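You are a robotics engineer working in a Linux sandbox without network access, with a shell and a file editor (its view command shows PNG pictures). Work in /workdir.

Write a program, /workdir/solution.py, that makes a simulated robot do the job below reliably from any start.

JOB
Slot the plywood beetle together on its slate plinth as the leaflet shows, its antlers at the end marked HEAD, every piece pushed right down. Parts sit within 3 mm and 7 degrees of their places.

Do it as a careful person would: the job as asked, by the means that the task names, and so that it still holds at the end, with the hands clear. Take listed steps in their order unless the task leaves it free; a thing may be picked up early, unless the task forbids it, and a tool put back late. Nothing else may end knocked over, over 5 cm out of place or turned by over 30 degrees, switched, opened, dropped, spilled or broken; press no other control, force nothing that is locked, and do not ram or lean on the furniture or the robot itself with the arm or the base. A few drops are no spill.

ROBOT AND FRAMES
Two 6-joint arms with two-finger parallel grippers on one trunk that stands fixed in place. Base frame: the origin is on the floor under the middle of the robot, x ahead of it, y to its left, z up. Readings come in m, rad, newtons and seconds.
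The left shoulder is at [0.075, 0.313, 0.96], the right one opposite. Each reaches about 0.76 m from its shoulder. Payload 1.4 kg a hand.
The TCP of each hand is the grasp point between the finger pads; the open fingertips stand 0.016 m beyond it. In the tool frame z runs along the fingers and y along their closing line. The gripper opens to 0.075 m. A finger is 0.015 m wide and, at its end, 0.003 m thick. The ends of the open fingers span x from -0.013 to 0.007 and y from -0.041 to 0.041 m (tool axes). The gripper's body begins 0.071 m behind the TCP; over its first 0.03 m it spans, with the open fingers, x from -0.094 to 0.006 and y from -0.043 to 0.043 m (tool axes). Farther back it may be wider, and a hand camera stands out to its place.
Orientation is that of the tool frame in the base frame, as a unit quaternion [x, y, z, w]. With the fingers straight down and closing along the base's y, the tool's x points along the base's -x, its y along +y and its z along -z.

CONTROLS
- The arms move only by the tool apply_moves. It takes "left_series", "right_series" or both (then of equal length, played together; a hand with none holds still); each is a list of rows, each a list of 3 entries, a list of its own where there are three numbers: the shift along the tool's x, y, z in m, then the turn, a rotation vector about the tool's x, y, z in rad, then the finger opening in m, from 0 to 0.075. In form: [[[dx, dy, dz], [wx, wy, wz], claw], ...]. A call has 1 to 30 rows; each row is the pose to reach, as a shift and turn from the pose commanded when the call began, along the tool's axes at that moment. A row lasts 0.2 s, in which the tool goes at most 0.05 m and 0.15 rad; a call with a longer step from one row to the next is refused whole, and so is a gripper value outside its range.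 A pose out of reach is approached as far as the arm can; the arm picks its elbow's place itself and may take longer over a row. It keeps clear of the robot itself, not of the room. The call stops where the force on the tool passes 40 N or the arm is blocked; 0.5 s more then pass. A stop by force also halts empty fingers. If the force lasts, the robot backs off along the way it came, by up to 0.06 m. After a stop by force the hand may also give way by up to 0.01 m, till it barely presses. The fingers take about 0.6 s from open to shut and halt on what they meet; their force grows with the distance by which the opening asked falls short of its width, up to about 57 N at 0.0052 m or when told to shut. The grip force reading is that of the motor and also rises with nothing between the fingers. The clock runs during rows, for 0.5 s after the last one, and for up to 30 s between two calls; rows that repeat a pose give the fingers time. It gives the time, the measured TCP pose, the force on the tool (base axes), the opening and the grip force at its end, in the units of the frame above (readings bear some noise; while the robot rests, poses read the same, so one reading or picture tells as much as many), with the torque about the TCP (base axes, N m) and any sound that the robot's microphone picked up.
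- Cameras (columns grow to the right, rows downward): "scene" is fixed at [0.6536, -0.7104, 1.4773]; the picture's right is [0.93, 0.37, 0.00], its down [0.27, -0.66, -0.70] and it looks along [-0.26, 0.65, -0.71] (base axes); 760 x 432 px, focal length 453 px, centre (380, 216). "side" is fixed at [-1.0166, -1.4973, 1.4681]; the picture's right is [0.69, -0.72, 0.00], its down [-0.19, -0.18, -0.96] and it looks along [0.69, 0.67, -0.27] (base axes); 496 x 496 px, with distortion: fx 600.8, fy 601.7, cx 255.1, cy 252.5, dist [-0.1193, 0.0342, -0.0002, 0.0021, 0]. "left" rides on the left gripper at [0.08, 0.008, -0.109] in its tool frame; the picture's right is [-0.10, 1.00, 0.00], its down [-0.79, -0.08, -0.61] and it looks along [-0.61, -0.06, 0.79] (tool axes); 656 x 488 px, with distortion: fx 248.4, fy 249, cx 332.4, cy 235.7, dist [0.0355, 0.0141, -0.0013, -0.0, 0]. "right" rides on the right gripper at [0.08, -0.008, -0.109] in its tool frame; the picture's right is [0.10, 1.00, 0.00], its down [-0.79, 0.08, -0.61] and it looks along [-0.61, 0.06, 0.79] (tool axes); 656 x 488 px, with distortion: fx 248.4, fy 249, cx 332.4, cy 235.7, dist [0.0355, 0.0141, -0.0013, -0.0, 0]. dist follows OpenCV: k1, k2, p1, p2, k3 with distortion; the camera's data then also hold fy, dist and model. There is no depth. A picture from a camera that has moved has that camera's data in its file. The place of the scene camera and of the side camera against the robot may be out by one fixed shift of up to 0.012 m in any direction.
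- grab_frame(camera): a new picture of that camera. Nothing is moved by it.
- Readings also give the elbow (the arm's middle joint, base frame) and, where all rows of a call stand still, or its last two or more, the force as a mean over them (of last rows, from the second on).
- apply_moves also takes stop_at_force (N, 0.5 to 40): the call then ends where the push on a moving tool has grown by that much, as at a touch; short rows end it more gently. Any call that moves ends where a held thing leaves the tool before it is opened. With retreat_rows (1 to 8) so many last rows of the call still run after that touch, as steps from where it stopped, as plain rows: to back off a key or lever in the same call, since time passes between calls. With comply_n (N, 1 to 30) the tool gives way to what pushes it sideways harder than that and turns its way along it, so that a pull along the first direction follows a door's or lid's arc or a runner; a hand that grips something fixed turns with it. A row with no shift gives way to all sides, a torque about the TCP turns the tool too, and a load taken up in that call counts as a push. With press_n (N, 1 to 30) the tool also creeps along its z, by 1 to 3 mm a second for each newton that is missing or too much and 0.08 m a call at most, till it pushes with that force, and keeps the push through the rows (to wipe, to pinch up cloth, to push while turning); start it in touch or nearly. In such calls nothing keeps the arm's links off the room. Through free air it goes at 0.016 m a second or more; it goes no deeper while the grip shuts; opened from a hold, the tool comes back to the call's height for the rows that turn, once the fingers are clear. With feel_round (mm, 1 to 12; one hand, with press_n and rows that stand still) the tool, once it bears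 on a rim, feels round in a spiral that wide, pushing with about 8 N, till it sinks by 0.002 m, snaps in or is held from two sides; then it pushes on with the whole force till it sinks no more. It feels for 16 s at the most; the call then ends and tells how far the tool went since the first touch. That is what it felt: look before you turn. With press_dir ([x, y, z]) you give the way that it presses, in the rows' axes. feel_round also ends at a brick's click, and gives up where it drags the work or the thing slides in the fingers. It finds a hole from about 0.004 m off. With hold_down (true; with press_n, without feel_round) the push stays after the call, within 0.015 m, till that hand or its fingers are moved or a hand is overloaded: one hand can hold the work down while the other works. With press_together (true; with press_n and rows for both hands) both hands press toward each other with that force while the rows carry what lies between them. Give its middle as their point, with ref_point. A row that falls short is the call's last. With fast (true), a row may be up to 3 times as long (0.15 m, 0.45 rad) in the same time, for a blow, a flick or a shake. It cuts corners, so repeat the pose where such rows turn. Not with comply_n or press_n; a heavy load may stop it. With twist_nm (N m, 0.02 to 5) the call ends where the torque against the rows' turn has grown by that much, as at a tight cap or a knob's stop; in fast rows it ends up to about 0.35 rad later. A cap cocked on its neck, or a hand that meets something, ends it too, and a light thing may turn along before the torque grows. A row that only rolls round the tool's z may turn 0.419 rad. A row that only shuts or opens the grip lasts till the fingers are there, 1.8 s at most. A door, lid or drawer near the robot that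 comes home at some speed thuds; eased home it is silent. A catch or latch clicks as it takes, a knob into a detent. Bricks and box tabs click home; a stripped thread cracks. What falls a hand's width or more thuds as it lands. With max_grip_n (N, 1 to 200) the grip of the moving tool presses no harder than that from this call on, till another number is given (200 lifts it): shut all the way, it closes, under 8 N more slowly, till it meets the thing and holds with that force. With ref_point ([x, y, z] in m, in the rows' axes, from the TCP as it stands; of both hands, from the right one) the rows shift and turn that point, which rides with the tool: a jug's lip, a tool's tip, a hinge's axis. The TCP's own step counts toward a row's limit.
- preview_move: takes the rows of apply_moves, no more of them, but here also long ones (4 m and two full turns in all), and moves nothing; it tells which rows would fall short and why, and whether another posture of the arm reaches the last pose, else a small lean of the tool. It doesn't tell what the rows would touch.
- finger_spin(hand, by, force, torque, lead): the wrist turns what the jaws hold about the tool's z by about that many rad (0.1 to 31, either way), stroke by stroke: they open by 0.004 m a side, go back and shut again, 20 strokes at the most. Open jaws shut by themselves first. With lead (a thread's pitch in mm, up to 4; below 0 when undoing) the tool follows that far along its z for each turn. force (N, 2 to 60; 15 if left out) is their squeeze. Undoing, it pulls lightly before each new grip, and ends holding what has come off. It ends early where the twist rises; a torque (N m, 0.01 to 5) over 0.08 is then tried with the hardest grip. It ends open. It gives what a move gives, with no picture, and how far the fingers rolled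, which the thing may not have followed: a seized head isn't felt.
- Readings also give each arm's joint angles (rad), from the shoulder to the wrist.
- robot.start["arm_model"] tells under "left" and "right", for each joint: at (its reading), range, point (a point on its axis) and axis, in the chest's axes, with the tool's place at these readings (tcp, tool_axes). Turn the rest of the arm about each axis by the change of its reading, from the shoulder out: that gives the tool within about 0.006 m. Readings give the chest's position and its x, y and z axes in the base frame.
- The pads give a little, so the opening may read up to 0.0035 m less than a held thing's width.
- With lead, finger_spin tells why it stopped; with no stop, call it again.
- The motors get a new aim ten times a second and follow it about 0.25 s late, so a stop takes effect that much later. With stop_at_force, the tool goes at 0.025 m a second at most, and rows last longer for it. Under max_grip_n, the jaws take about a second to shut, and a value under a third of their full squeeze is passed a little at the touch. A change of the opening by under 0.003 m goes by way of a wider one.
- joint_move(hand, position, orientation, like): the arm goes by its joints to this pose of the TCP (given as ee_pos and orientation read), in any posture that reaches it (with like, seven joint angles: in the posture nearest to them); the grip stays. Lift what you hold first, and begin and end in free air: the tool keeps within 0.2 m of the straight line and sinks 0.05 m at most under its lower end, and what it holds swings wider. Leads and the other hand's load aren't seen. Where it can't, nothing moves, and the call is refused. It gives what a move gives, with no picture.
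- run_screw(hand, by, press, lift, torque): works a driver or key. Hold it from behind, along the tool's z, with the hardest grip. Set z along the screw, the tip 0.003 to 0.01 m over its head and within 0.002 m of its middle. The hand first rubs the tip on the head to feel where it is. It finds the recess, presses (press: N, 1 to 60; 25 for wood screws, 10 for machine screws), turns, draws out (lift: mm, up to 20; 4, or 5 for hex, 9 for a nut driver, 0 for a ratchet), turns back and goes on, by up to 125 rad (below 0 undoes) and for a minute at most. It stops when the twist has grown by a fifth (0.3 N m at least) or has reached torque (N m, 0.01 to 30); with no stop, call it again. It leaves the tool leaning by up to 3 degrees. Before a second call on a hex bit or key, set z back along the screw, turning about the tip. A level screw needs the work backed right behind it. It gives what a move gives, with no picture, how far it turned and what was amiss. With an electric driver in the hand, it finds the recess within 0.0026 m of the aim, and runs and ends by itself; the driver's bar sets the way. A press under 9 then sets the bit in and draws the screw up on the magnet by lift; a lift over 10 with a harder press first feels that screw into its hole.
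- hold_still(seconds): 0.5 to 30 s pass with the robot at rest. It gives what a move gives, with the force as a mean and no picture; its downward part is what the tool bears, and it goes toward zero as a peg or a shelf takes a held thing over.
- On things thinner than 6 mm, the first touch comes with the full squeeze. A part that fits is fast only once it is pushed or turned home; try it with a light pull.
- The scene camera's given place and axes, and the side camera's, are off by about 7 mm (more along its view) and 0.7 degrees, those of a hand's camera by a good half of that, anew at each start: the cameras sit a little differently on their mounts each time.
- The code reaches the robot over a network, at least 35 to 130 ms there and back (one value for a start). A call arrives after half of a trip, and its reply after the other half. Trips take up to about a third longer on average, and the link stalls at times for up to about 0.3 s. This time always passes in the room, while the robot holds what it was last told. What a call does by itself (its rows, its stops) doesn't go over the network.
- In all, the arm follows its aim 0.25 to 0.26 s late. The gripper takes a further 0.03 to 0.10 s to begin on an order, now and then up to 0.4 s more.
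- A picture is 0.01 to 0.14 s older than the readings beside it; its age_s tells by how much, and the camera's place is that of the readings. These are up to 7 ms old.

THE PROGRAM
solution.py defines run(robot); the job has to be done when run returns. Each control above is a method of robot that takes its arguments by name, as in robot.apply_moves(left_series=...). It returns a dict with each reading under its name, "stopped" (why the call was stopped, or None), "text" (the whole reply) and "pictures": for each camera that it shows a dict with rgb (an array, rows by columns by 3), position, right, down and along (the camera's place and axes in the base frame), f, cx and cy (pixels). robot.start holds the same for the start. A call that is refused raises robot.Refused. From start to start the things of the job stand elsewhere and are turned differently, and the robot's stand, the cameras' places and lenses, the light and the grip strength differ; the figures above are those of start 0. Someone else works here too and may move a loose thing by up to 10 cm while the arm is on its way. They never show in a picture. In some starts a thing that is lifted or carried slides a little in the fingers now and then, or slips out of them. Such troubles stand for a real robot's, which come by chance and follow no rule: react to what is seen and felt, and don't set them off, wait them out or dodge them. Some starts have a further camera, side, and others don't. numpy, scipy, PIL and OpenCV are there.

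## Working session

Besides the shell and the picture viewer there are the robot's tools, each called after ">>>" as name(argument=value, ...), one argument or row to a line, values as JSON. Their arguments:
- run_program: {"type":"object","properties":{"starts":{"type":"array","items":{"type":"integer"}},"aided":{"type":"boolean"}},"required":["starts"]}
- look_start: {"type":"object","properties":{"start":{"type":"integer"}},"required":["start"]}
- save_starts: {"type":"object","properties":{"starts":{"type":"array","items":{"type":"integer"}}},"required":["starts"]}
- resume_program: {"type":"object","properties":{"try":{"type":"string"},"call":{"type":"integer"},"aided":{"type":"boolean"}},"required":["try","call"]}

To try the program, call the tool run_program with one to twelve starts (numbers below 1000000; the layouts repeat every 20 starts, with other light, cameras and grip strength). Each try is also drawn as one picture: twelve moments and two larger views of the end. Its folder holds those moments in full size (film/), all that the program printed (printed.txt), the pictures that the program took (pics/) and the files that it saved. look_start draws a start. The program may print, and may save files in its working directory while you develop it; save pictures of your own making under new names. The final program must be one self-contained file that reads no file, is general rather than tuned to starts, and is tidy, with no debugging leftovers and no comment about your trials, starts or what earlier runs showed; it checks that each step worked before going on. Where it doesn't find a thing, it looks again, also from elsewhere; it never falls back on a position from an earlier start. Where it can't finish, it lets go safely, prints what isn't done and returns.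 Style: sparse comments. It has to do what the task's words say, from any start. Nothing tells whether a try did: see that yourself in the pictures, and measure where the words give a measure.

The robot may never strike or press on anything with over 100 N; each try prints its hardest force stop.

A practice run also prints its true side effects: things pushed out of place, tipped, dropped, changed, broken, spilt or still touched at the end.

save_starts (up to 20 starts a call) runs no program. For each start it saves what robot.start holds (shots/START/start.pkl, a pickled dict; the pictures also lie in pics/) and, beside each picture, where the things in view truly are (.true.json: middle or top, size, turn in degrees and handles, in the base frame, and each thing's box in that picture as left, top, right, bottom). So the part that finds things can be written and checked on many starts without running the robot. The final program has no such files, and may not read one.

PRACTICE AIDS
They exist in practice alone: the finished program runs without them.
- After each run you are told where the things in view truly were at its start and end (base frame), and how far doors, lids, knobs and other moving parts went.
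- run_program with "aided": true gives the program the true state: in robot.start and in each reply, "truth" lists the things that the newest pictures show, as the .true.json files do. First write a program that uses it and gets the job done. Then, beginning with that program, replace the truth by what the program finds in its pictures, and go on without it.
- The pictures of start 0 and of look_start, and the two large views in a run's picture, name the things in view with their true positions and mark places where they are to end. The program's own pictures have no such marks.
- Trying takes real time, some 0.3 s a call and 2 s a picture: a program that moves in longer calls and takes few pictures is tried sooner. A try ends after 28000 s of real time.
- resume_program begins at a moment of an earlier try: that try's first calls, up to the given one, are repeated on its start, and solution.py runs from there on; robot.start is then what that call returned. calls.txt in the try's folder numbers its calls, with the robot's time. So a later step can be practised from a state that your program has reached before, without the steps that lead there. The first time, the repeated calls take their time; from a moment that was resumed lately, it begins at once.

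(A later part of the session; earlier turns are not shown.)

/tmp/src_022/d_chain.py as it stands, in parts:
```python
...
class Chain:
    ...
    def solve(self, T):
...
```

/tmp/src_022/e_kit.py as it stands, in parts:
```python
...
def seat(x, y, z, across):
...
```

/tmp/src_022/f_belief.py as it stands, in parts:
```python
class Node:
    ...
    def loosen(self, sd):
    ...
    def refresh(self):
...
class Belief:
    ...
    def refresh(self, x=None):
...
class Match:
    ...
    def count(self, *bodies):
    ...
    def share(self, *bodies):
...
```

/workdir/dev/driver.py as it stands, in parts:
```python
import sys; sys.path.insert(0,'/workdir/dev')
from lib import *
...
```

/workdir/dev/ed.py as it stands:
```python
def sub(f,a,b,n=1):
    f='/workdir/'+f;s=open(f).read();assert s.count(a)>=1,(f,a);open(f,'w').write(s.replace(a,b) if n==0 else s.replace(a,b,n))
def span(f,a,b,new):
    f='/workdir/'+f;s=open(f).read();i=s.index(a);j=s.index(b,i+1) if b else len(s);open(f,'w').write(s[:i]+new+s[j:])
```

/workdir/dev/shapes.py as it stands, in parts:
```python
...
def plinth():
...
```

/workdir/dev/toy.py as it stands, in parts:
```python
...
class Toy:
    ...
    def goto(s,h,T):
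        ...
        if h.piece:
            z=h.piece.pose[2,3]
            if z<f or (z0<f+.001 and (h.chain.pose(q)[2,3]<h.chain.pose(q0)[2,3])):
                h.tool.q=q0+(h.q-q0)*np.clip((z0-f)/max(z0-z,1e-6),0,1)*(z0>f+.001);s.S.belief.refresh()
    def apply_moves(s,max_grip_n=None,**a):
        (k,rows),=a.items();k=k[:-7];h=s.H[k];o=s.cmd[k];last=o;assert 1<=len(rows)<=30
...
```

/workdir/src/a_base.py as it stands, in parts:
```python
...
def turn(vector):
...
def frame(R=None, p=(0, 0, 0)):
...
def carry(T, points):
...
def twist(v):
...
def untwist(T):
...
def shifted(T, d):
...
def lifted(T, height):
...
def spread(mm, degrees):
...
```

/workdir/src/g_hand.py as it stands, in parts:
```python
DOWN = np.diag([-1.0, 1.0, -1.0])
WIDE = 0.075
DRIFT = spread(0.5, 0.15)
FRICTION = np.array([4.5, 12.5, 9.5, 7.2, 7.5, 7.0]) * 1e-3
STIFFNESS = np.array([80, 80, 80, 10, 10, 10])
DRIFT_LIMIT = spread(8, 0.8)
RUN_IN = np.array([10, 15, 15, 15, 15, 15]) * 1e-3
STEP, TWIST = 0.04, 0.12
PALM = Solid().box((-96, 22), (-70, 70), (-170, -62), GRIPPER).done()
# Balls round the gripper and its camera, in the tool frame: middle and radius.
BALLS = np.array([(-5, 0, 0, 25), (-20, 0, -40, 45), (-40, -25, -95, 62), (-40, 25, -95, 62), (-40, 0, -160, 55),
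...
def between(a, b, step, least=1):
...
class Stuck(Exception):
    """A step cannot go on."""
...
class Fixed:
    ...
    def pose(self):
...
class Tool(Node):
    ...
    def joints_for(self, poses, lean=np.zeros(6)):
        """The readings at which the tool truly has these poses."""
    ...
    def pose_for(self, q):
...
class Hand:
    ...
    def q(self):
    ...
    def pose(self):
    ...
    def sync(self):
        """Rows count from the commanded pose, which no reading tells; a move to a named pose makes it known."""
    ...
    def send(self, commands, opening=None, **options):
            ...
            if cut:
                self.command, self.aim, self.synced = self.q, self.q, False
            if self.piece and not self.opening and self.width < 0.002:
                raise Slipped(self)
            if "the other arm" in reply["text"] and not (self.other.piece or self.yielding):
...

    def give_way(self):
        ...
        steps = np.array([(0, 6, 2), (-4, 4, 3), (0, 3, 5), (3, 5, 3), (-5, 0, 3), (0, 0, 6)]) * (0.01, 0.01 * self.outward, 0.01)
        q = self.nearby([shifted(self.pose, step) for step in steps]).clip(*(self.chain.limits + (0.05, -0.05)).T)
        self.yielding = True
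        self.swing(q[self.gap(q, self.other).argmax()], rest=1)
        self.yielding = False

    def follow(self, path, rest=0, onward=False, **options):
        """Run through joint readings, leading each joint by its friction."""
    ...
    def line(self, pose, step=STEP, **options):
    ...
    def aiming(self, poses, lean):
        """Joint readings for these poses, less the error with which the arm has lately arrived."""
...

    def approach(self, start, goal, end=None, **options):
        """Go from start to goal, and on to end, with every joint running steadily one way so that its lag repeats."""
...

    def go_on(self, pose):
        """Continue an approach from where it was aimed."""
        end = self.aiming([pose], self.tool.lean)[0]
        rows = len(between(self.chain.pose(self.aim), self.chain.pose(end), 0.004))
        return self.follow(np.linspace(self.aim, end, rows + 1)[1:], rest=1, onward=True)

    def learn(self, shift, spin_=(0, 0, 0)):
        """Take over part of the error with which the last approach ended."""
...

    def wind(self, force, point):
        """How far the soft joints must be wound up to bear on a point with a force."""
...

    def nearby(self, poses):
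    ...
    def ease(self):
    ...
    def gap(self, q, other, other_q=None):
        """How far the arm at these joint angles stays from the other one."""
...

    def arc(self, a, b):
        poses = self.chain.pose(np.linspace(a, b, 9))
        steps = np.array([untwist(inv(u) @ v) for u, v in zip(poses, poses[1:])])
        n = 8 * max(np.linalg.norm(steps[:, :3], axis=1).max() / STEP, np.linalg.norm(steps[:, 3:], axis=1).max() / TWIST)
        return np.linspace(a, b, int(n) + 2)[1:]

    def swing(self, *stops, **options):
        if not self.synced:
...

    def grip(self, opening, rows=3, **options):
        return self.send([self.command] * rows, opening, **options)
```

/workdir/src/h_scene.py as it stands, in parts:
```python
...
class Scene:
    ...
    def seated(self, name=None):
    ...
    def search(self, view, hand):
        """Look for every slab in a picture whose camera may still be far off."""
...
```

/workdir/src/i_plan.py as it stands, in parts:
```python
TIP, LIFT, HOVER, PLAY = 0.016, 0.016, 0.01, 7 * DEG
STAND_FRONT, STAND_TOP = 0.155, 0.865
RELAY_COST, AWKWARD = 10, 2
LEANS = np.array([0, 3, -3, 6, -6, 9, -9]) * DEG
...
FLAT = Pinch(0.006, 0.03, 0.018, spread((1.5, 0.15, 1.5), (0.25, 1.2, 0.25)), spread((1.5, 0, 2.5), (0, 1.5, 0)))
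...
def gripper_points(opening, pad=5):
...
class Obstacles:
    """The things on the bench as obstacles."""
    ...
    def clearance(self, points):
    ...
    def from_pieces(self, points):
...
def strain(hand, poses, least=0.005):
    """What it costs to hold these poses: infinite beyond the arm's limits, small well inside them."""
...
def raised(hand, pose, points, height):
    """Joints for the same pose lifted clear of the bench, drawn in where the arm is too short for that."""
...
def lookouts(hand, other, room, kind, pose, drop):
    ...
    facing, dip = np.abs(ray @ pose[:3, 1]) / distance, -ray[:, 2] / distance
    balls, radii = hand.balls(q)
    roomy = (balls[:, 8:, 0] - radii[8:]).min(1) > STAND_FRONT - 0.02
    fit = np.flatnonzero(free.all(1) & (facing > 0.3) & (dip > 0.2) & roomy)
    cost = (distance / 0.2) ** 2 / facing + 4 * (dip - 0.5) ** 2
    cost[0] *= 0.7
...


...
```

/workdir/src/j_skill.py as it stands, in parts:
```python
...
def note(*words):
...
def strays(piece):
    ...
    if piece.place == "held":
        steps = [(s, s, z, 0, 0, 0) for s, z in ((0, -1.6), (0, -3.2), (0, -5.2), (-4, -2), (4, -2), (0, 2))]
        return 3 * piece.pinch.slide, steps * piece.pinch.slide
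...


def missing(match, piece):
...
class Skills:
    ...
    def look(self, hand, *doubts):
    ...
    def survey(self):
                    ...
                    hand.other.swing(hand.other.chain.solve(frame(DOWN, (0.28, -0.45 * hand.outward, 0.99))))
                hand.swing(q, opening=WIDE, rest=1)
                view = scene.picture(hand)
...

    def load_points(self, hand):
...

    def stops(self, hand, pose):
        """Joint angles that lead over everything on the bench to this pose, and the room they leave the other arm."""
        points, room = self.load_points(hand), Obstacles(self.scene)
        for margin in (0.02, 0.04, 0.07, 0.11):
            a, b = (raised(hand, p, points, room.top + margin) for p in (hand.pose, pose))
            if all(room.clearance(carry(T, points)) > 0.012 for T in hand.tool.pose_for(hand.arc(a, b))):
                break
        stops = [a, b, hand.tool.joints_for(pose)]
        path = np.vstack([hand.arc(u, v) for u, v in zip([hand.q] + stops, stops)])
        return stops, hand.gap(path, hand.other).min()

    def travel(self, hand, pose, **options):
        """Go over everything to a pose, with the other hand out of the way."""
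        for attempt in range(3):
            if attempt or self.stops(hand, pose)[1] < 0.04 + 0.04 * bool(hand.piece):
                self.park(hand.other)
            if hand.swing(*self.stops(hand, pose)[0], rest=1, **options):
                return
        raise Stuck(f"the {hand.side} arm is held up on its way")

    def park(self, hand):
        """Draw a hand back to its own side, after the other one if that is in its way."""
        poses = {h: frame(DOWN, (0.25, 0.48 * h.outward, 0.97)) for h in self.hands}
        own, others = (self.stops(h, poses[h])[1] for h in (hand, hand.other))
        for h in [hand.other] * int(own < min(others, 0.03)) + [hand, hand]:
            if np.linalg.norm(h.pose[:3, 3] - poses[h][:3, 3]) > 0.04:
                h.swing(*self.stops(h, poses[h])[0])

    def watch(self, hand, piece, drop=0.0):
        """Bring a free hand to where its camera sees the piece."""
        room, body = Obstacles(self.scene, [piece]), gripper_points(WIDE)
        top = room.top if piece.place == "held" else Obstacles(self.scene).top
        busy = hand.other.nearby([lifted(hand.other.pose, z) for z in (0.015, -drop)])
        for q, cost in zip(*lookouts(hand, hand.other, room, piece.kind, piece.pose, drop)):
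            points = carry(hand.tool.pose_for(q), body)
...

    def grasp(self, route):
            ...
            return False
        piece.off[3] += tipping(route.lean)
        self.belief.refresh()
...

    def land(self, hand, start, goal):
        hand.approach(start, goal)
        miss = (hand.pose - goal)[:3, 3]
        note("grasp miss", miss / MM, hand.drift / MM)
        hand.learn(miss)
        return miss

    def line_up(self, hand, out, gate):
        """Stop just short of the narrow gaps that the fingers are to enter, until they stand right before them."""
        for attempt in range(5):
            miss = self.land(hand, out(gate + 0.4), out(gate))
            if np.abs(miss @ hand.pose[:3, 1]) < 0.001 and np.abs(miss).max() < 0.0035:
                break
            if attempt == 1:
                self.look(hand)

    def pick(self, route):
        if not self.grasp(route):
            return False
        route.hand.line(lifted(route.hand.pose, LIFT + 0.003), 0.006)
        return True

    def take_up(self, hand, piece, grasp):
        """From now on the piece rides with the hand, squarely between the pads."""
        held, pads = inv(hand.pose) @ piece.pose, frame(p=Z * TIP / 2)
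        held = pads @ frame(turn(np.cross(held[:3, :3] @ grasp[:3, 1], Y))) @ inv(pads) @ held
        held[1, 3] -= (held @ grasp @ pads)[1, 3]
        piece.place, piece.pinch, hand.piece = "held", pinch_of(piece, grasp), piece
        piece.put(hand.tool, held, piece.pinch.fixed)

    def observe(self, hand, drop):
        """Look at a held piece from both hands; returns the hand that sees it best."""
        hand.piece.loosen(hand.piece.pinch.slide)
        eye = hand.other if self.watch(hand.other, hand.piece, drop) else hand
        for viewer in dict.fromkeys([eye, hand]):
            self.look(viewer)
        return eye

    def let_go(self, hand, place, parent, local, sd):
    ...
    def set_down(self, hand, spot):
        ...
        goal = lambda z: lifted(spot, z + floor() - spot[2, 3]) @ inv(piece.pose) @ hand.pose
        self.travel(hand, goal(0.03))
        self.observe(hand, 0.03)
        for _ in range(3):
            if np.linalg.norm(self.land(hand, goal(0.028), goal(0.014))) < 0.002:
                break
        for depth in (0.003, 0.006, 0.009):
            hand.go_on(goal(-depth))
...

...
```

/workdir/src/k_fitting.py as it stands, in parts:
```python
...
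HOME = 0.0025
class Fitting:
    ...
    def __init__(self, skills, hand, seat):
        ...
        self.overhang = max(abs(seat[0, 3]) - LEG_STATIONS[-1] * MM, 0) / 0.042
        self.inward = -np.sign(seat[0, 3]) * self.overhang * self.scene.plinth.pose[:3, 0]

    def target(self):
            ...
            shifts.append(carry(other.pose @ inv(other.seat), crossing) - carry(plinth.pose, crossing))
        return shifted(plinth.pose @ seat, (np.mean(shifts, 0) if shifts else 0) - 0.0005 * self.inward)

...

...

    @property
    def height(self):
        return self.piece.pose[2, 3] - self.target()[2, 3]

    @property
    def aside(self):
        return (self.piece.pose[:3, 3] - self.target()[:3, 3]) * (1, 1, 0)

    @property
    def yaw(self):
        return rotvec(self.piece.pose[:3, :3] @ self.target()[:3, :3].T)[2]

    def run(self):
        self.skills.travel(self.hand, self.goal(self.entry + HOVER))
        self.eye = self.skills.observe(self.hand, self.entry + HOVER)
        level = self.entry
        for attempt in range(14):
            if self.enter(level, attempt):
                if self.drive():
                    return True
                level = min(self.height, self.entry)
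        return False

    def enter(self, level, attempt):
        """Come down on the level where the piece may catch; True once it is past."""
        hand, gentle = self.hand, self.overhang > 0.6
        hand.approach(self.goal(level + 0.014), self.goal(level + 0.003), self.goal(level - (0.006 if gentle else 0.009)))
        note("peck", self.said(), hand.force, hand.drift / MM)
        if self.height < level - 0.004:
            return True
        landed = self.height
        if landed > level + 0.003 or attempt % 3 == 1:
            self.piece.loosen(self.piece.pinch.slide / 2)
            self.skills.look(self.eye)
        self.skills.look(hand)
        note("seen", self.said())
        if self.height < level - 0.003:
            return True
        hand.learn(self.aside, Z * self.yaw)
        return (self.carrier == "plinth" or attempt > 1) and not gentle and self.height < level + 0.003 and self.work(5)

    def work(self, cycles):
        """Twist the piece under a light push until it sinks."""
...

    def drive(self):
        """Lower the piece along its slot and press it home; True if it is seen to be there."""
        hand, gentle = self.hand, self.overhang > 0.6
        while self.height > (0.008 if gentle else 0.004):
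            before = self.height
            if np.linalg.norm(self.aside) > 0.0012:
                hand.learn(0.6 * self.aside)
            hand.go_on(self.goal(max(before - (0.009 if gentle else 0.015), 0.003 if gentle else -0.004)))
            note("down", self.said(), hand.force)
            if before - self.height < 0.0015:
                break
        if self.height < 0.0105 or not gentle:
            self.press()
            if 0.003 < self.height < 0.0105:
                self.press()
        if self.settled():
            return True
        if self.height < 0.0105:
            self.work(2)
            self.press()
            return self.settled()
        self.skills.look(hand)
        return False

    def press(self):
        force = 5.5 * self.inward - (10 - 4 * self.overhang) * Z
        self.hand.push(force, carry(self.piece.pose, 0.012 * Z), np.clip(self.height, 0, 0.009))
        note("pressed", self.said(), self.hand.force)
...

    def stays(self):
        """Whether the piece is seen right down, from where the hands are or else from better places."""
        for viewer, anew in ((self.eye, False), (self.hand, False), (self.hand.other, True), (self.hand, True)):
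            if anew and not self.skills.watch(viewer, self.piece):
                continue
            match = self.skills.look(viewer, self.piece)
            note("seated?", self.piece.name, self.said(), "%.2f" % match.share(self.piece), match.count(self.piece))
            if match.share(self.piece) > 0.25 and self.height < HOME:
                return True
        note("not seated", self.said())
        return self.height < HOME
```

```bash
cd /workdir; dev/lg 024_start205 170 | awk '/===== antlers/{p=1} /===== head/{p=0} p' | head -60; dev/lg 024_start207 150 | awk '/===== spine/{p=1} /===== large/{p=0} p' | head -24
```

```text
 874 ===== antlers left True cost 2.2 lean 3 tilt -18 [-12.6   0.   32.5] 
 879 LOOK 67 l grasp 0.51/716
 881 grasp miss [0.3 0.6 2.9] [ 0.9 -0.2 -1.   0.   0.  -0.2]
 883 grasp miss [-4.5  2.  -3.9] [ 1.1  0.3  1.3  0.   0.  -0.2]
 886 grasp miss [-2.6 -1.6 -9.5] [-2.4  2.1 -1.8  0.   0.  -0.2]
 887 width 0.0192
 892 watch 3.1 [-0.  -1.   1.2  0.9  0.6 -0.3]
 898 LOOK 68 l seek 0.48/463
 898 ===== antlers left True cost 2.5 lean 3 tilt -18 [-12.6   0.   32.5] 
 904 LOOK 69 l grasp 0.51/728
 907 grasp miss [ 4.  -0.6  6.2] [-4.5  0.9 -8.   0.   0.  -0.2]
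 910 grasp miss [-3.2 -0.7 -5.4] [-1.3  0.2 -3.   0.   0.  -0.2]
 912 grasp miss [ 3.6 -0.   8.2] [-3.9 -0.2 -7.3  0.   0.  -0.2]
 916 width 0.0052
 928 watch 4.0 [ 0.7 -1.5  2.1  0.   0.1 -1.5]
 941 refit antlers 4.8 0.37 [  7.7   0.    0.5  -0.1 -48.6  -0.1]
 941 LOOK 70 r observe 0.59/1434 held 0.37/35 [  7.2  -0.    0.7  -0.3 -49.5  -0.1] true [ -5.2 -10.   -4.9]
 947 refit antlers 52.0 0.51 [ 14.   -0.1  -0.1 -10.1  49.9   5.5]
 947 LOOK 71 l observe 0.55/1825 held 0.51/167 [20.9 -0.1 -0.  -3.8 -7.5  2. ] plinth 0.09/55 true [  9.3 -16.1  -3.7]
 955 peck [ 21.6 -11.9  -1.6 -26.  -97.4  15.2] [ 0.9 -0.1 -2.5] [-1.1 -0.4 -0.8  0.   0.  -0.2]
 958 pressed [ 17.6   5.7  -5.7  18.9 -89.8  13.2] [3.2 1.7 7.7]
 961 !! apply_moves 355 stopped in row 3 (left hand): the force on the tool passed its limit at 40 N (the readings are from after the 
 966 refit antlers 15.1 0.55 [10.9 -0.  -0.9  0.2  3.2  0.2]
 966 LOOK 72 r settled 0.60/1336 held 0.55/50 [32.3 -0.1 -3.2 -3.8 -7.   2. ] true [  8.9 -14.4  -4.9]
 966 seen [ 27.6   3.   -4.9   7.9 -90.   14.6]
 978 refit antlers -1.3 0.16 [  0.2   0.1  -1.4  21.9 -15.4 -13.4]
 978 LOOK 73 r stays 0.58/1449 antlers 0.14/80
 978 seated? antlers [-0.1  0.6 -0.3  2.9 -1.7  3. ] 0.14 80
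 984 refit antlers 0.5 0.16 [ -0.3  -0.3   2.8  -4.4 -18.9  -0.5]
 984 LOOK 74 l stays 0.54/2270 antlers 0.10/67
 984 seated? antlers [-0.1  0.4 -1.  18.9 -3.4  5.5] 0.10 67
 985 watch 4.1 [ 0.8 -1.3  1.6  0.9  0.  -1.3]
 993 refit antlers 2.7 0.16 [ 1.1 -0.9 15.9 31.3 58.4 34.3]
 993 LOOK 75 r stays 0.55/1210 antlers 0.07/115
 993 seated? antlers [-0.1  0.4 -0.7 18.1 -4.8  5.9] 0.07 115
 993 watch 2.4 [-0.2 -0.7  0.5  1.1 -0.6  1. ]
1001 refit antlers 7.1 0.13 [ 0.5 -0.1 -2.  13.6 20.7 15.7]
1001 LOOK 76 l stays 0.44/1031 antlers 0.09/164
1001 seated? antlers [ 0.   0.4 -0.6 17.8 -0.1  8.6] 0.09 164
1001 not seated [ 0.   0.4 -0.6 17.8 -0.1  8.6]
1001 ##### 12 call 370 cpu 66
 422 ===== spine right True cost 2.6 lean 3 tilt -18 [22.2  0.  35.9] 
 430 LOOK 32 r grasp 0.49/1443
 433 grasp miss [-0.9  0.3 -8. ] [-3.3  1.3 -5.8  0.   0.   8.2]
 435 grasp miss [ -1.3   0.3 -10.6] [-4.1  1.4 -8.   0.   0.   8.2]
 438 grasp miss [ -0.1  -0.5 -11. ] [-5.1  1.6 -8.   0.   0.   8.2]
 441 width 0.0051
 444 !! apply_moves 157 stopped in row 4 (right hand): the force on the tool passed its limit at 40 N (the readings are from after the
 462 watch 5.8 [ 0.2 -1.2  1.2  1.5 -0.7  1.5]
 470 LOOK 33 l observe 0.55/950 held 0.52/134 [ 1.9 -0.  -1.1  0.8 -1.4  4.2] true [ 8.6  1.7 -4.3]
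 472 LOOK 34 r observe 0.52/1755 held 0.66/262 [ 2.1 -0.2 -0.4 -0.7  3.7 10. ] true [ 8.9  1.8 -4.5]
 476 peck [-1.2 -2.6 15.8  2.4 -7.7 -9. ] [0.6 0.  1.3] [-5.2  1.2 -8.   0.   0.   8.2]
 477 down [-2.2 -2.6  9.1  1.8  1.1 -8.9] [2.1 4.4 3.6]
 479 down [ -1.6  -2.9   8.8  -2.8   4.3 -10. ] [4.7 7.9 2.4]
 482 pressed [  3.3  -2.9   4.2   1.  -12.   -6.2] [-1.7 -4.9 12.9]
 484 pressed [  3.6  -3.1   4.5  -1.  -12.1  -6.2] [ 1.8  4.4 14.1]
 489 LOOK 35 l settled 0.55/918 held 0.50/112 [ 1.9 -0.2 -0.7 -0.6 -0.8 10.2] true [ 8.5  1.  -4.4]
 489 seen [ -0.2  -2.9   9.5  -6.4  -0.8 -13.2]
 494 wiggled [  1.8  -1.5   7.7  -6.6 -12.8 -10.8] [3.9 8.  4.3]
 498 wiggled [ -0.1  -1.1   7.3 -14.5 -18.  -11.7] [3.8 6.9 4.7]
 501 pressed [  3.7  -0.4   1.2 -20.4 -40.5 -12.2] [ 1.   0.4 14.1]
 506 LOOK 36 l settled 0.55/920 held 0.49/117 [  2.7  -0.2  -1.5  -0.5 -25.5  10.1] true [ 7.7  2.5 -4.1]
 506 seen [ -0.5  -0.3   5.5 -22.2 -51.1 -18.4]
 511 peck [-1.1  0.7  2.   6.2 -3.7 -6.2] [0.7 0.3 0.5] [-2.3  0.5 -8.   0.   0.   8.2]
 514 LOOK 37 l enter 0.55/929 held 0.51/116 [  2.4  -0.2  -1.6  -0.5 -28.2  10.2] true [ 8.3  1.5 -4.4]
```

```bash
cd /workdir; cp -r src /tmp/src_024; cat > /tmp/e1.py <<'EOF'
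import sys; sys.path.insert(0,'/workdir/dev')
from ed import *
G='src/g_hand.py'
sub(G,"FRICTION = np.array([4.5, 12.5, 9.5, 7.2, 7.5, 7.0])","FRICTION = np.array([4.5, 12.5, 8.5, 7.2, 7.5, 7.0])")
sub(G,"DRIFT_LIMIT = spread(8, 0.8)","DRIFT_LIMIT, DRIFT_KEPT = spread((5, 5, 7), 0.8), spread(1.2, 0.3)")
sub(G,"""            if cut:
                self.command, self.aim, self.synced = self.q, self.q, False
""","""            for hand in (self, self.other) if cut else ():
                hand.command, hand.aim, hand.synced = hand.q, hand.q, False
""")
sub(G,"""        q = self.nearby([shifted(self.pose, step) for step in steps]).clip(*(self.chain.limits + (0.05, -0.05)).T)
        self.yielding = True
        self.swing(q[self.gap(q, self.other).argmax()], rest=1)
""","""        q = self.nearby([shifted(self.pose, step) for step in steps]).clip(*(self.chain.limits + (0.05, -0.05)).T)
        self.yielding = True
        self.swing(q[(self.gap(q, self.other) - ~self.in_bounds(q)).argmax()])
""")
span(G,"    def approach(","    def go_on(",'''    def approach(self, start, goal, end=None):
        """Go from start to goal, and on to end, with every joint running steadily one way so that its lag repeats."""
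        if not self.synced:
            self.line(start, 0.01)
            self.sync()
        a, b = self.aiming([start, goal], 0 * self.q)
        sense = np.where(b - a < -0.001, -1, 1)
        left, way = np.linspace(1, 0, 9) ** 1.6, untwist(inv(goal) @ start)
        on = [] if end is None else between(goal, end, 0.0022)
        path = self.aiming([goal @ twist(way * part) for part in left] + on, sense)
        path[:len(left)] -= np.outer(left, sense * (RUN_IN - np.abs(b - a)).clip(0))
        back = self.tool.joints_for(np.array(between(self.pose, start, 0.01)))[:-1]
        return self.follow([*back, path[0], *path], rest=1)

''')
sub(G,"self.chain.pose(end), 0.004))","self.chain.pose(end), 0.0025))")
span(G,"    def learn(","    def wind(",'''    def learn(self, shift, yaw=0.0):
        """Expect the next approach to end off by this much more."""
        miss = np.array([shift, Z * yaw]) @ turn(Z * self.q[0])
        self.drift = (self.drift + miss.ravel()).clip(-DRIFT_LIMIT, DRIFT_LIMIT)

''')
sub(G,"""    def arc(self, a, b):
""",'''    def in_bounds(self, q):
        """Whether the arm keeps to the width of the work place and ahead of the robot's stand."""
        balls, radii = self.balls(q)
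        return ((np.abs(balls[..., 1]) + radii).max(-1) < SIDE_ROOM) & ((balls[..., 8:, 0] - radii[8:]).min(-1) > STAND_FRONT - 0.02)

    def arc(self, a, b, pace=1.0):
''')
sub(G,"""        return np.linspace(a, b, int(n) + 2)[1:]
""","""        return np.linspace(a, b, int(n / pace) + 2)[1:]
""")
span(G,"    def swing(","    def grip(",'''    def swing(self, *stops, rest=1, **options):
        """Go by the joints from stop to stop, slowly at both ends of a longer way; True if the arm gets there."""
        if not self.synced:
            self.sync()
        paces = [1] if len(stops) == 1 else [0.5, *[1] * (len(stops) - 2), 0.4]
        legs = [[*self.arc(a, b, pace), b] for a, b, pace in zip([self.q, *stops], stops, paces)]
        done = self.follow(sum(legs, [])[:-1], rest, **options)
        miss = untwist(inv(self.chain.pose(stops[-1])) @ self.chain.pose(self.q))
        return done and np.linalg.norm(miss * np.repeat([1, 0.15], 3)) < 0.02

''')
sub(G,"STEP, TWIST = 0.04, 0.12\n","STEP, TWIST = 0.04, 0.12\nSIDE_ROOM, STAND_FRONT, STAND_TOP = 0.535, 0.155, 0.865\n")
P='src/i_plan.py'
sub(P,"STAND_FRONT, STAND_TOP = 0.155, 0.865\n","")
sub(P,"""    balls, radii = hand.balls(q)
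    roomy = (balls[:, 8:, 0] - radii[8:]).min(1) > STAND_FRONT - 0.02
    fit = np.flatnonzero(free.all(1) & (facing > 0.3) & (dip > 0.2) & roomy)
""","""    fit = np.flatnonzero(free.all(1) & (facing > 0.3) & (dip > 0.2) & hand.in_bounds(q))
""")
J='src/j_skill.py'
sub(J,"((0, -1.6), (0, -3.2), (0, -5.2), (-4, -2), (4, -2), (0, 2))","((0, -1.6), (0, -3.2), (0, -5.2), (0, -7.4), (-4, -2), (4, -2), (-9, -3), (9, -3), (0, 2))")
sub(J,"hand.swing(q, opening=WIDE, rest=1)","hand.swing(q, opening=WIDE)")
span(J,"    def stops(","    def watch(",'''    def stops(self, hand, pose):
        """Joint angles that lead over everything on the bench to this pose, and the room they leave the other arm."""
        points, room = self.load_points(hand), Obstacles(self.scene)
        ends = lambda margin: [raised(hand, p, points, room.top + margin) for p in (hand.pose, pose)]
        for margin in (0.045, 0.065, 0.09, 0.12):
            a, b = ends(margin)
            swept = [carry(T, points) for T in hand.tool.pose_for(hand.arc(a, b, 0.5))]
            if all(room.clearance(p) > 0.012 and room.from_pieces(p) > 0.028 for p in swept):
                break
        low = ends(0.02)
        stops = [low[0], a, b, low[1], hand.tool.joints_for(pose)]
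        path = np.vstack([hand.arc(u, v) for u, v in zip([hand.q] + stops, stops)])
        return stops, hand.gap(path, hand.other).min()

    def travel(self, hand, pose, **options):
        """Go over everything to a pose, with the other hand out of the way."""
        hand.drift = (hand.drift / 2).clip(-DRIFT_KEPT, DRIFT_KEPT)
        for attempt in range(3):
            if attempt or self.stops(hand, pose)[1] < 0.04 + 0.04 * bool(hand.piece):
                self.park(hand.other)
            if hand.swing(*self.stops(hand, pose)[0], **options):
                return
            note("!! held up", untwist(inv(pose) @ hand.pose) / MM)
        raise Stuck(f"the {hand.side} arm is held up on its way")

    def park(self, hand):
        """Draw a hand back to its own side, after the other one if that is in its way."""
        poses = {h: frame(DOWN, (0.25, 0.44 * h.outward, 0.97)) for h in self.hands}
        own, others = (self.stops(h, poses[h])[1] for h in (hand, hand.other))
        for h in [hand.other] * int(own < min(others, 0.03)) + [hand, hand]:
            if np.linalg.norm(h.pose[:3, 3] - poses[h][:3, 3]) > 0.04:
                h.swing(*self.stops(h, poses[h])[0])

''')
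span(J,"        for attempt in range(3):\n            if pinch is FLAT:","        piece.off[3] += tipping",'''        gate = 0.005 / np.linalg.norm(above)
        gate, tolerance = (gate, 0.0025) if pinch is FLAT else (1 - 1.2 * gate, 0.001)
        for attempt in range(3):
            self.line_up(hand, out, gate, tolerance)
            miss = np.abs(self.creep(hand, out, gate)).max()
            if miss < 0.003:
                break
        if miss < 0.0045:
            hand.grip(0, 6)
        note("width", hand.width)
        if miss >= 0.0045 or not -0.004 < hand.width - pinch.width < 0.005:
            hand.grip(pinch.wide)
            hand.line(out(1), 0.008)
            return False
''')
span(J,"    def land(","    def pick(",'''    def land(self, hand, start, goal):
        hand.approach(start, goal)
        miss = (hand.pose - goal)[:3, 3]
        note("grasp miss", miss / MM, hand.drift / MM)
        hand.learn(miss - 0.6 * miss.clip(-0.002, 0.002))
        return miss

    def line_up(self, hand, out, gate, tolerance):
        """Stop short of the grasp until the fingers stand right before it."""
        for attempt in range(5):
            aimed = hand.drift
            miss = self.land(hand, out(gate + 0.5), out(gate))
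            if np.abs(miss @ hand.pose[:3, 1]) < tolerance and (np.abs(miss) < (0.003, 0.003, 0.0045)).all():
                break
            if attempt == 1 and tolerance < 0.002:
                self.look(hand)
        hand.drift = aimed

    def creep(self, hand, out, part):
        """Go the last millimetres by the readings; returns the miss."""
        way = (out(1) - out(0))[:3, 3]
        for _ in range(3):
            left = (hand.pose - out(0))[:3, 3] @ way / (way @ way)
            if left * np.linalg.norm(way) < 0.0013:
                break
            part -= 0.9 * left
            hand.go_on(out(part))
        note("in", (hand.pose - out(0))[:3, 3] / MM, hand.force)
        return (hand.pose - out(0))[:3, 3]

''')
sub(J,'''        """Look at a held piece from both hands; returns the hand that sees it best."""
        hand.piece.loosen(hand.piece.pinch.slide)
        eye = hand.other if self.watch(hand.other, hand.piece, drop) else hand
        for viewer in dict.fromkeys([eye, hand]):
            self.look(viewer)
        return eye
''','''        """Look at a held piece from both hands; returns the hand that sees it best, and what was seen."""
        hand.piece.loosen(hand.piece.pinch.slide)
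        eye = hand.other if self.watch(hand.other, hand.piece, drop) else hand
        return eye, [self.look(viewer) for viewer in dict.fromkeys([eye, hand])]
''')
sub(J,"""        self.travel(hand, goal(0.03))
        self.observe(hand, 0.03)
        for _ in range(3):
            if np.linalg.norm(self.land(hand, goal(0.028), goal(0.014))) < 0.002:
                break
""","""        self.travel(hand, goal(0.035))
        self.observe(hand, 0.035)
        self.line_up(hand, lambda part: goal(0.03 * part), 0.45, 0.002)
""")
F='src/k_fitting.py'
sub(F,"""        self.inward = -np.sign(seat[0, 3]) * self.overhang * self.scene.plinth.pose[:3, 0]
""","""        self.gentle = self.overhang > 0.6
        self.inward = -np.sign(seat[0, 3]) * self.overhang * self.scene.plinth.pose[:3, 0]
        # A wing case that misses outward slides down the ribs, so it is aimed toward the spine.
        self.bias = -0.0008 * np.sign(seat[1, 3]) * (self.piece.name == "wing case") * self.scene.plinth.pose[:3, 1]
""")
sub(F,"- 0.0005 * self.inward)","- 0.0005 * self.inward + self.bias)")
span(F,"    def run(","    def work(",'''    @property
    def astray(self):
        return np.linalg.norm(self.aside) > 0.005

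    def within_reach(self):
        """Whether the seat can be reached with the piece as it now lies in the fingers."""
        fingers = carry(self.goal(0), gripper_points(self.piece.pinch.width, 0))
        return (np.isfinite(strain(self.hand, np.array([self.goal(0), self.goal(self.entry)]), 0.003)).all()
                and Obstacles(self.scene).clearance(fingers) > -0.001)

    def run(self):
        """True once the piece is seen to be home; else it is left in the air above its seat."""
        self.skills.travel(self.hand, self.goal(self.entry + 2 * HOVER))
        self.eye, matches = self.skills.observe(self.hand, self.entry + 2 * HOVER)
        built = self.scene.seated()
        if built and all(match.count(*built) > 80 and match.share(*built) < 0.2 for match in matches):
            raise Stuck("the beetle no longer stands as it was built")
        for attempt in range(14):
            if not self.within_reach():
                note("!! out of reach")
                break
            if self.enter(attempt) and self.drive():
                return True
            if self.astray and self.height < self.entry:
                self.withdraw()
        self.withdraw()
        return False

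    def withdraw(self):
        self.hand.ease()
        self.hand.line(lifted(self.hand.pose, max(self.entry + 0.012 - self.height, 0)), 0.006)

    def enter(self, attempt):
        """Come down on the level where the piece may catch; True once it is past."""
        hand, level = self.hand, min(self.height, self.entry)
        depth = 0.007 if self.gentle else 0.009
        hand.approach(self.goal(level + 0.017), self.goal(level + 0.003), self.goal(level - depth))
        note("peck", self.said(), hand.force, hand.drift / MM)
        aside, yaw = self.aside, self.yaw
        if level - 0.004 < self.height < level + 0.001:
            hand.go_on(self.goal(level - 1.4 * depth))
            note("nudge", self.said(), hand.force)
        if self.height < level - 0.004:
            return not self.astray
        if self.height > level + 0.003 or attempt % 3 == 1:
            self.piece.loosen(self.piece.pinch.slide / 2)
            self.skills.look(self.eye)
        self.skills.look(hand)
        note("seen", self.said())
        if self.height < level - 0.003:
            return not self.astray
        if (self.carrier == "plinth" or attempt > 1) and not self.gentle and self.height < level + 0.003 and self.work(5):
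            return True
        hand.learn(0.45 * aside.clip(-0.0025, 0.0025), 0.4 * yaw)
        return False

''')
span(F,"    def drive(","    def press(",'''    def drive(self):
        """Lower the piece along its slot and press it home; True if it is seen to be there."""
        hand, gentle = self.hand, self.gentle
        while self.height > (0.008 if gentle else 0.004):
            before = self.height
            if np.linalg.norm(self.aside) > 0.0012:
                hand.learn(0.4 * self.aside.clip(-0.0025, 0.0025))
            hand.go_on(self.goal(max(before - (0.009 if gentle else 0.012), 0.003 if gentle else -0.004)))
            note("down", self.said(), hand.force)
            if self.astray:
                return False
            if before - self.height < 0.0015:
                break
        if self.height < 0.0105 or not gentle:
            self.press()
            if 0.003 < self.height < 0.0105:
                self.press()
        if self.settled():
            return True
        if self.height < 0.0105 and not self.astray:
            self.work(2)
            self.press()
            return self.settled()
        self.skills.look(hand)
        return False

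''')
sub(F,"""        note("seen", self.said())
        return self.height < HOME
""","""        note("seen", self.said())
        return self.height < HOME and not self.astray
""")
span(F,"    def stays(",None,'''    def stays(self):
        """Whether the piece is seen right down, from where the hands are or else from better places."""
        missed = 0
        for viewer, anew in ((self.eye, False), (self.hand, False), (self.hand.other, True), (self.hand, True)):
            if anew and not self.skills.watch(viewer, self.piece):
                continue
            match = self.skills.look(viewer, self.piece)
            note("seated?", self.piece.name, self.said(), "%.2f" % match.share(self.piece), match.count(self.piece))
            if match.share(self.piece) > 0.25 and self.height < HOME:
                return True
            missed += missing(match, self.piece)
        note("not seated", self.said())
        return self.height < HOME and missed < 2
''')
EOF
python /tmp/e1.py; cd dev; (time python toy.py 12) 2>&1 | tail -5; grep -E '!!|TOY' /tmp/toy12/log.txt | head; grep -c peck /tmp/toy12/log.txt; grep '#####' /tmp/toy12/log.txt | tail -1
```

```text
Stuck('the tail rib does not go in')

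real	2m35.891s
user	2m34.637s
sys	0m1.663s
108
  59 ##### 10 call 319 cpu 60
```

```bash
cd /workdir; awk '/===== tail/{p=1} p' /tmp/toy12/log.txt | head -50 | cut -c1-170; sed -n 1,60p /tmp/toy12/log.txt | cut -c1-150
```

```text
  59 ===== tail rib left True cost 3.3 lean 0 tilt -30 [21.2  0.  32.8] 
  60 LOOK 58 l grasp 0.67/1195
  60 grasp miss [-0.1  0.  -0. ] [0. 0. 0. 0. 0. 0.]
  60 in [-0.1  0.   0.5] [0 0 0]
  60 width 0.0055
  61 watch 2.8 [ 0.1 -0.7  0.6  1.2  0.2 -0.4]
  61 LOOK 59 r observe 0.67/1252 held 0.69/38 [-0.1 -0.   0.2 -0.1  3.5 -0.1]
  62 LOOK 60 l observe 0.69/2191 held 0.61/23 [-0.  -0.  -0.3  0.   3.3 -0.6]
  62 peck [ 0.  -0.  16.9 -0.1 -0.4  0.1] [0 0 0] [0. 0. 0. 0. 0. 0.]
  62 down [ 0.  -0.1  7.9 -0.1 -0.3  0.1] [0 0 0]
  62 pressed [  2.7  -8.7  -0.3 -24.7 -16.5   8.9] [0 0 0]
  62 LOOK 61 r settled 0.67/1123 held 0.63/30 [ 0.  -0.  -0.1  0.6  0.  -0.4]
  62 seen [  3.  -10.9  -0.8 -26.  -21.8  11.2]
  63 LOOK 62 l drive 0.69/2342 held 0.63/21 [ 0.2 -0.  -0.3  0.6 -0.4 -0.8]
  63 peck [ 0.  -0.1 16.9 -0.2 -0.2  0.1] [0 0 0] [0. 0. 0. 0. 0. 0.]
  63 down [ 0.  -0.1  7.9 -0.2 -0.2  0.1] [0 0 0]
  63 pressed [  2.7  -8.6  -0.2 -24.5 -16.1   8.7] [0 0 0]
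  63 LOOK 63 r settled 0.68/1113 held 0.66/30 [  0.1  -0.   -0.2   1.2 -10.2  -0.4]
  63 seen [  2.7 -10.7  -0.8 -25.7 -27.8  11.6]
  64 LOOK 64 l drive 0.69/2350 held 0.60/23 [ 0.2 -0.1 -0.5  1.1 -8.5 -0.5]
  64 peck [ 0.  -0.1 16.9 -0.2 -0.2  0.1] [0 0 0] [0. 0. 0. 0. 0. 0.]
  64 down [ 0.  -0.1  7.9 -0.3 -0.2  0.1] [0 0 0]
  64 pressed [  2.8  -8.7  -0.3 -24.7 -16.4   8.9] [0 0 0]
  64 LOOK 65 r settled 0.68/1126 held 0.65/30 [ 0.2 -0.1 -0.2  1.5 -9.5 -0.4]
  64 seen [  3.  -10.9  -0.8 -26.4 -19.2  11.6]
  64 LOOK 66 l drive 0.69/2361 held 0.62/23 [  0.4  -0.1  -0.3   1.3 -10.3  -0.4]
  64 peck [ 0.  -0.1 16.9 -0.2 -0.3  0.2] [0 0 0] [0. 0. 0. 0. 0. 0.]
  65 down [ 0.  -0.1  7.9 -0.2 -0.3  0.2] [0 0 0]
  65 pressed [  2.7  -8.6  -0.2 -24.2 -16.2   8.8] [0 0 0]
  65 LOOK 67 r settled 0.68/1121 held 0.70/29 [ 0.3 -0.1 -0.1  1.8 -9.9 -0.3]
  65 seen [  2.6 -10.6  -0.8 -25.7 -17.4  11.6]
  65 LOOK 68 l drive 0.69/2338 held 0.60/23 [ 0.3 -0.1 -0.4  1.7 -8.2 -0.4]
  65 peck [ 0.  -0.1 16.9 -0.2 -0.3  0.2] [0 0 0] [0. 0. 0. 0. 0. 0.]
  66 down [ 0.  -0.1  7.9 -0.2 -0.3  0.2] [0 0 0]
  66 pressed [  2.7  -8.6  -0.2 -24.3 -16.3   8.8] [0 0 0]
  66 LOOK 69 r settled 0.68/1121 held 0.70/29 [ 0.3 -0.1 -0.2  2.1 -8.  -0.2]
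  66 seen [  2.6 -10.7  -0.8 -25.8 -17.6  11.7]
  66 LOOK 70 l drive 0.69/2352 held 0.61/23 [ 0.3 -0.1 -0.4  2.1 -7.  -0.3]
  66 peck [ 0.  -0.1 16.9 -0.2 -0.2  0.1] [0 0 0] [0. 0. 0. 0. 0. 0.]
  66 down [ 0.  -0.1  7.9 -0.2 -0.2  0.2] [0 0 0]
  67 pressed [  2.8  -8.7  -0.3 -24.6 -16.3   8.8] [0 0 0]
  67 LOOK 71 r settled 0.68/1120 held 0.65/29 [ 0.2 -0.1 -0.2  2.6 -6.3 -0.1]
  67 seen [  2.7 -10.9  -0.9 -26.  -17.3  11.8]
  67 LOOK 72 l drive 0.69/2318 held 0.61/23 [ 0.3 -0.1 -0.4  2.6 -7.1 -0.2]
  67 peck [ 0.  -0.1 16.9 -0.2 -0.3  0.1] [0 0 0] [0. 0. 0. 0. 0. 0.]
  67 down [ 0.  -0.1  7.9 -0.2 -0.2  0.1] [0 0 0]
  67 pressed [  2.8  -8.7  -0.3 -24.5 -16.3   8.8] [0 0 0]
  68 LOOK 73 r settled 0.68/1117 held 0.69/29 [ 0.2 -0.1 -0.4  2.8 -9.2 -0.2]
  68 seen [  2.8 -10.9  -1.  -26.4 -20.1  11.1]
  68 LOOK 74 l drive 0.69/2320 held 0.60/22 [ 0.2 -0.1 -0.5  2.8 -9.1 -0.3]
   4 survey 0 left ['plinth', 'rack', 'rack']
   8 survey 0 right ['plinth', 'rack', 'rack']
  12 survey 1 left ['rack', 'plinth']
  15 survey 1 right ['rack']
  18 survey 2 left ['plinth', 'rack', 'rack']
  22 survey 2 right ['plinth', 'rack']
  22 ##### 0 call 20 cpu 23
  23 ===== leg arch left True cost 2.5 lean 0 tilt 36 [-25.7   0.   45.6] 
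  23 LOOK 1 l grasp 0.65/1809
  23 grasp miss [-0.   0.1 -0.1] [0. 0. 0. 0. 0. 0.]
  23 in [-0.   0.1  0.5] [0 0 0]
  23 width 0.0055
  24 watch 3.0 [ 0.3 -0.9  1.1  0.6  0.5 -0.3]
  24 LOOK 2 r observe 0.64/560 held 0.56/89 [ 0.4 -0.   0.1  0.1  0.8 -0.2]
  24 LOOK 3 l observe 0.67/1647 held 0.54/88 [ 0.1 -0.1 -0.6  0.5  2.1  1.3]
  24 peck [-0.1  0.1  1.1  0.3 -0.   0.1] [0 0 0] [0. 0. 0. 0. 0. 0.]
  24 pressed [-0.6  2.1 -0.2  2.7  2.8  2.8] [0 0 0]
  24 LOOK 4 r settled 0.63/487 held 0.58/80 [ 0.  -0.1 -0.2  0.5 -1.5  1.4]
  24 seen [-1.4  1.8 -0.6  3.   1.4  2.3]
  25 tow 6.0 -1.3 [ 1.1  1.3  0.8  0.3 -2.6  2.3] [0 0 0]
  25 tow 6.8 -1.3 [ 1.1  1.3  0.8  0.3 -2.6  2.3] [0 0 0]
  25 tow 7.6 -1.3 [ 1.1  1.3  0.8  0.3 -2.6  2.3] [0 0 0]
  25 tow 8.4 -1.3 [ 1.1  1.3  0.8  0.3 -2.6  2.3] [0 0 0]
  25 tow 9.2 -1.3 [ 1.1  1.3  0.8  0.3 -2.6  2.3] [0 0 0]
  25 tow 10.0 -1.3 [ 1.1  1.3  0.8  0.3 -2.6  2.3] [0 0 0]
  25 tow 10.8 -1.3 [ 1.1  1.3  0.8  0.3 -2.6  2.3] [0 0 0]
  25 tow 11.6 -1.3 [ 1.1  1.3  0.8  0.3 -2.6  2.3] [0 0 0]
  25 tow 12.4 -1.3 [ 1.1  1.3  0.8  0.3 -2.6  2.3] [0 0 0]
  25 tow 13.2 -1.3 [ 1.1  1.3  0.8  0.3 -2.6  2.3] [0 0 0]
  25 tow 14.0 -1.3 [ 1.1  1.3  0.8  0.3 -2.6  2.3] [0 0 0]
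  25 tow 14.8 -1.3 [ 1.1  1.3  0.8  0.3 -2.6  2.3] [0 0 0]
  25 tow 15.6 -1.3 [ 1.1  1.3  0.8  0.3 -2.6  2.3] [0 0 0]
  25 tow 16.4 -1.3 [ 1.1  1.3  0.8  0.3 -2.6  2.3] [0 0 0]
  25 tow 17.2 -1.3 [ 1.1  1.3  0.8  0.3 -2.6  2.3] [0 0 0]
  25 tow 18.0 -1.3 [ 1.1  1.3  0.8  0.3 -2.6  2.3] [0 0 0]
  25 tow 18.8 -1.3 [ 1.1  1.3  0.8  0.3 -2.6  2.3] [0 0 0]
  25 tow 19.6 -1.3 [ 1.1  1.3  0.8  0.3 -2.6  2.3] [0 0 0]
  25 tow 20.4 -1.3 [ 1.1  1.3  0.8  0.3 -2.6  2.3] [0 0 0]
  25 tow 21.2 -1.3 [ 1.1  1.3  0.8  0.3 -2.6  2.3] [0 0 0]
  25 LOOK 5 r tow 0.64/489 held 0.58/81 [ 0.  -0.1 -0.1  0.5 -2.1  1.4]
  26 LOOK 6 l tow 0.67/1597 held 0.53/76 [ 0.1 -0.1 -0.2  1.1 -0.7  1.1]
  26 pressed [-0.8  2.3  0.3  3.6  1.1  1.9] [0 0 0]
  26 LOOK 7 r settled 0.63/495 held 0.58/80 [ 0.1 -0.1 -0.3  1.1 -2.4  1.1]
  26 seen [-1.4  2.1 -0.6  4.   2.   1.6]
  26 LOOK 8 r stays 0.65/655
  26 seated? leg arch [-0.1 -0.2 -0.1  4.1 -0.3 -0.2] 0.61 113
  26 ##### 1 call 72 cpu 27
  27 ===== leg arch left True cost 4.7 lean 3 tilt 48 [-25.1   0.   46.8] 
  27 LOOK 9 l grasp 0.66/1697
  27 grasp miss [-0.1  0.  -0.1] [0. 0. 0. 0. 0. 0.]
  27 in [-0.1  0.3  0.4] [0 0 0]
  27 width 0.0055
  28 watch 3.7 [ 0.4 -0.9  1.1  0.5  0.2  0. ]
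  28 LOOK 10 r observe 0.63/1133 held 0.52/93 [ 0.5 -0.   1.1  0.1 -7.3 -1.5]
  28 LOOK 11 l observe 0.66/1548 held 0.51/100 [ 0.  -0.   0.2  1.1 -5.1  0.7]
  28 peck [-0.2  0.1  1.1 -0.1  0.2 -0. ] [0 0 0] [0. 0. 0. 0. 0. 0.]
  28 pressed [ 0.5  1.7  1.4  1.1 -1.5  3. ] [0 0 0]
  29 LOOK 12 r settled 0.63/954 held 0.48/70 [-0.5 -0.   0.1  1.2  2.   0.2]
  29 seen [-1.1  1.1  0.2  1.6  8.6  1.3]
  29 LOOK 13 r stays 0.63/1125
```

```bash
cd /workdir; python - <<'EOF'
import re,glob,numpy as np,collections
R=collections.defaultdict(list);D=collections.defaultdict(list)
for f in glob.glob('runs/02[1-4]*/log.txt'):
    name=None;prev=''
    for l in open(f):
        m=re.search(r'===== (\w+)',l)
        if m: name=m.group(1)
        m=re.search(r' (seen|down|peck) \[([^\]]*)\]',l)
        if m:
            v=np.array(m.group(2).split(),float)
            if m.group(1)=='seen' and 'settled' in prev and v[2]<2.5: R[name].append(np.hypot(*v[:2]))
            if m.group(1)=='down': D[name].append(np.hypot(*v[:2]))
        prev=l
for k in R: print(k,len(R[k]),np.sort(R[k])[::-1][:6].round(1),'down',len(D[k]),np.sort(D[k])[::-1][:6].round(1))
EOF
```

```text
leg 68 [6.1 3.4 3.1 2.9 2.7 2.4] down 10 [2.6 2.  1.9 1.9 1.2 1.2]
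spine 13 [2.2 2.1 2.  1.4 0.9 0.6] down 21 [6.6 5.9 3.5 3.4 3.3 2.4]
large 38 [2.1 2.  1.7 1.6 1.6 1.4] down 94 [3.8 3.8 3.7 3.6 3.  2.8]
middle 24 [1.9 1.5 1.4 1.4 1.4 1.3] down 45 [8.7 3.9 3.1 3.  2.9 2.5]
neck 12 [8.  1.5 1.5 1.  0.9 0.6] down 22 [6.5 5.4 5.2 3.3 2.8 1.7]
tail 11 [29.5  3.4  3.1  2.1  1.8  1.6] down 23 [7.7 6.7 2.4 2.1 2.1 1.6]
antlers 10 [44.8 27.8  2.3  1.8  1.8  1.7] down 15 [17.6  1.7  1.6  1.4  1.3  1.1]
head 9 [1.1 1.  0.9 0.8 0.8 0.7] down 18 [5.8 5.5 4.6 4.5 3.6 3.4]
wing 17 [14.4  2.8  2.5  2.4  1.9  1.6] down 38 [15.3 11.8 11.   7.2  6.8  6.8]
name 8 [2.5 2.3 1.8 1.6 1.2 0.9] down 2 [2.1 0.2]
```

```bash
cd /workdir; python - <<'EOF'
import sys; sys.path.insert(0,'/workdir/dev')
from ed import *
sub('dev/toy.py',"            z=h.piece.pose[2,3]\n","            z=h.piece.pose[2,3]\n            if f>.76 and z0<f+.009 and z<f+.009:\n                h.tool.q=h.chain.solve(lifted(h.chain.pose(q0),z-z0));s.S.belief.refresh();z=h.piece.pose[2,3]\n")
EOF
cd dev; (time python toy.py 12) 2>&1 | tail -5; grep -E '!!|TOY' /tmp/toy12/log.txt | head; grep -c peck /tmp/toy12/log.txt; grep '#####' /tmp/toy12/log.txt | tail -1
```

```text
done

real	1m21.303s
user	1m20.817s
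sys	0m0.410s
16
  80 ##### 16 call 471 cpu 81
```

```bash
cd /workdir; grep -l Slipped runs/*/log.txt runs/*/printed.txt 2>/dev/null; grep -h -i -E 'left the tool|slipp|thud' runs/*/log.txt runs/*/calls.txt runs/*/printed.txt 2>/dev/null | cut -c1-220 | sort | uniq -c | sort -rn | head -20; ls runs | tr '\n' ' '
```

```text
runs/020_start92/log.txt
runs/021_start132/log.txt
runs/021_start139/log.txt
runs/022_start120/log.txt
runs/022_start140/log.txt
runs/022_start141/log.txt
runs/022_start172/log.txt
runs/020_start92/printed.txt
runs/021_start132/printed.txt
runs/021_start139/printed.txt
      1 Slipped(<lib.Hand object at 0x7fcf0f8e67b0>) 6
      1 Slipped(<lib.Hand object at 0x7fa4780e96d0>) 3
      1 Slipped(<lib.Hand object at 0x7f1e9fed1950>) 3
      1 1006 !! apply_moves 362 None heard: thud
      1  702 END Slipped(<lib.Hand object at 0x7fcf0f8e67b0>)
      1  702 !! apply_moves 263 stopped in row 5 (left hand): the held thing left the tool; the commanded pose is now the measured one stopped in row 5 (left hand): the held thing left the tool; the commanded pose is now the mea
      1  494 END Slipped(<lib.Hand object at 0x7f1e9fed1950>)
      1  494 !! apply_moves 159 stopped in row 5 (right hand): the held thing left the tool; the commanded pose is now the measured one stopped in row 5 (right hand): the held thing left the tool; the commanded pose is now the m
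      1  430 END Slipped(<lib.Hand object at 0x7fa4780e96d0>)
      1  422 !! apply_moves 134 stopped in row 1 (right hand): the held thing left the tool; the commanded pose is now the measured one stopped in row 1 (right hand): the held thing left the tool; the commanded pose is now the m
      1  241 END Slipped(<lib.Hand object at 0x7f6fbc8dea50>)
      1  240 !! apply_moves 79 stopped in row 3 (left hand): the held thing left the tool; the commanded pose is now the measured one stopped in row 3 (left hand): the held thing left the tool; the commanded pose is now the meas
      1  219 !! apply_moves 71 None heard: thud
      1  209 END Slipped(<lib.Hand object at 0x7fb598e52a50>)
      1  209 !! apply_moves 65 stopped in row 3 (left hand): the held thing left the tool; the commanded pose is now the measured one stopped in row 3 (left hand): the held thing left the tool; the commanded pose is now the meas
      1  193 END Slipped(<lib.Hand object at 0x7f6fbc8dea50>)
      1  193 !! apply_moves 58 stopped in row 1 (left hand): the held thing left the tool; the commanded pose is now the measured one stopped in row 1 (left hand): the held thing left the tool; the commanded pose is now the meas
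      1  157 END Slipped(<lib.Hand object at 0x7fc6a0c56a50>)
      1  157 !! apply_moves 46 stopped in row 3 (left hand): the held thing left the tool; the commanded pose is now the measured one stopped in row 3 (left hand): the held thing left the tool; the commanded pose is now the meas
      1  150 END Slipped(<lib.Hand object at 0x7f6fbc6c1950>)
002_start2 003_start3 004_start4 005_start11 006_start11 007_start14 007_start15 007_start18 007_start3 007_start6 008_start20 008_start31 009_start20 009_start31 010_start23 011_start23 012_start43 012_start44 013_start43 013_start44 014_start34 014_start43 015_start51 015_start54 015_start62 015_start63 016_start62 017_start51 018_start54 019_start60 019_start61 019_start67 019_start68 019_start72 019_start76 019_start79 019_start83 020_start103 020_start104 020_start80 020_start87 020_start88 020_start92 021_start100 021_start107 021_start116 021_start121 021_start132 021_start139 022_start120 022_start140 022_start141 022_start152 022_start161 022_start172 023_start180 023_start181 023_start192 023_start199 024_start200 024_start201 024_start205 024_start207 024_start208 024_start216 024_start217 024_start219 025_start205 025_start208 026_start200 026_start219 
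```

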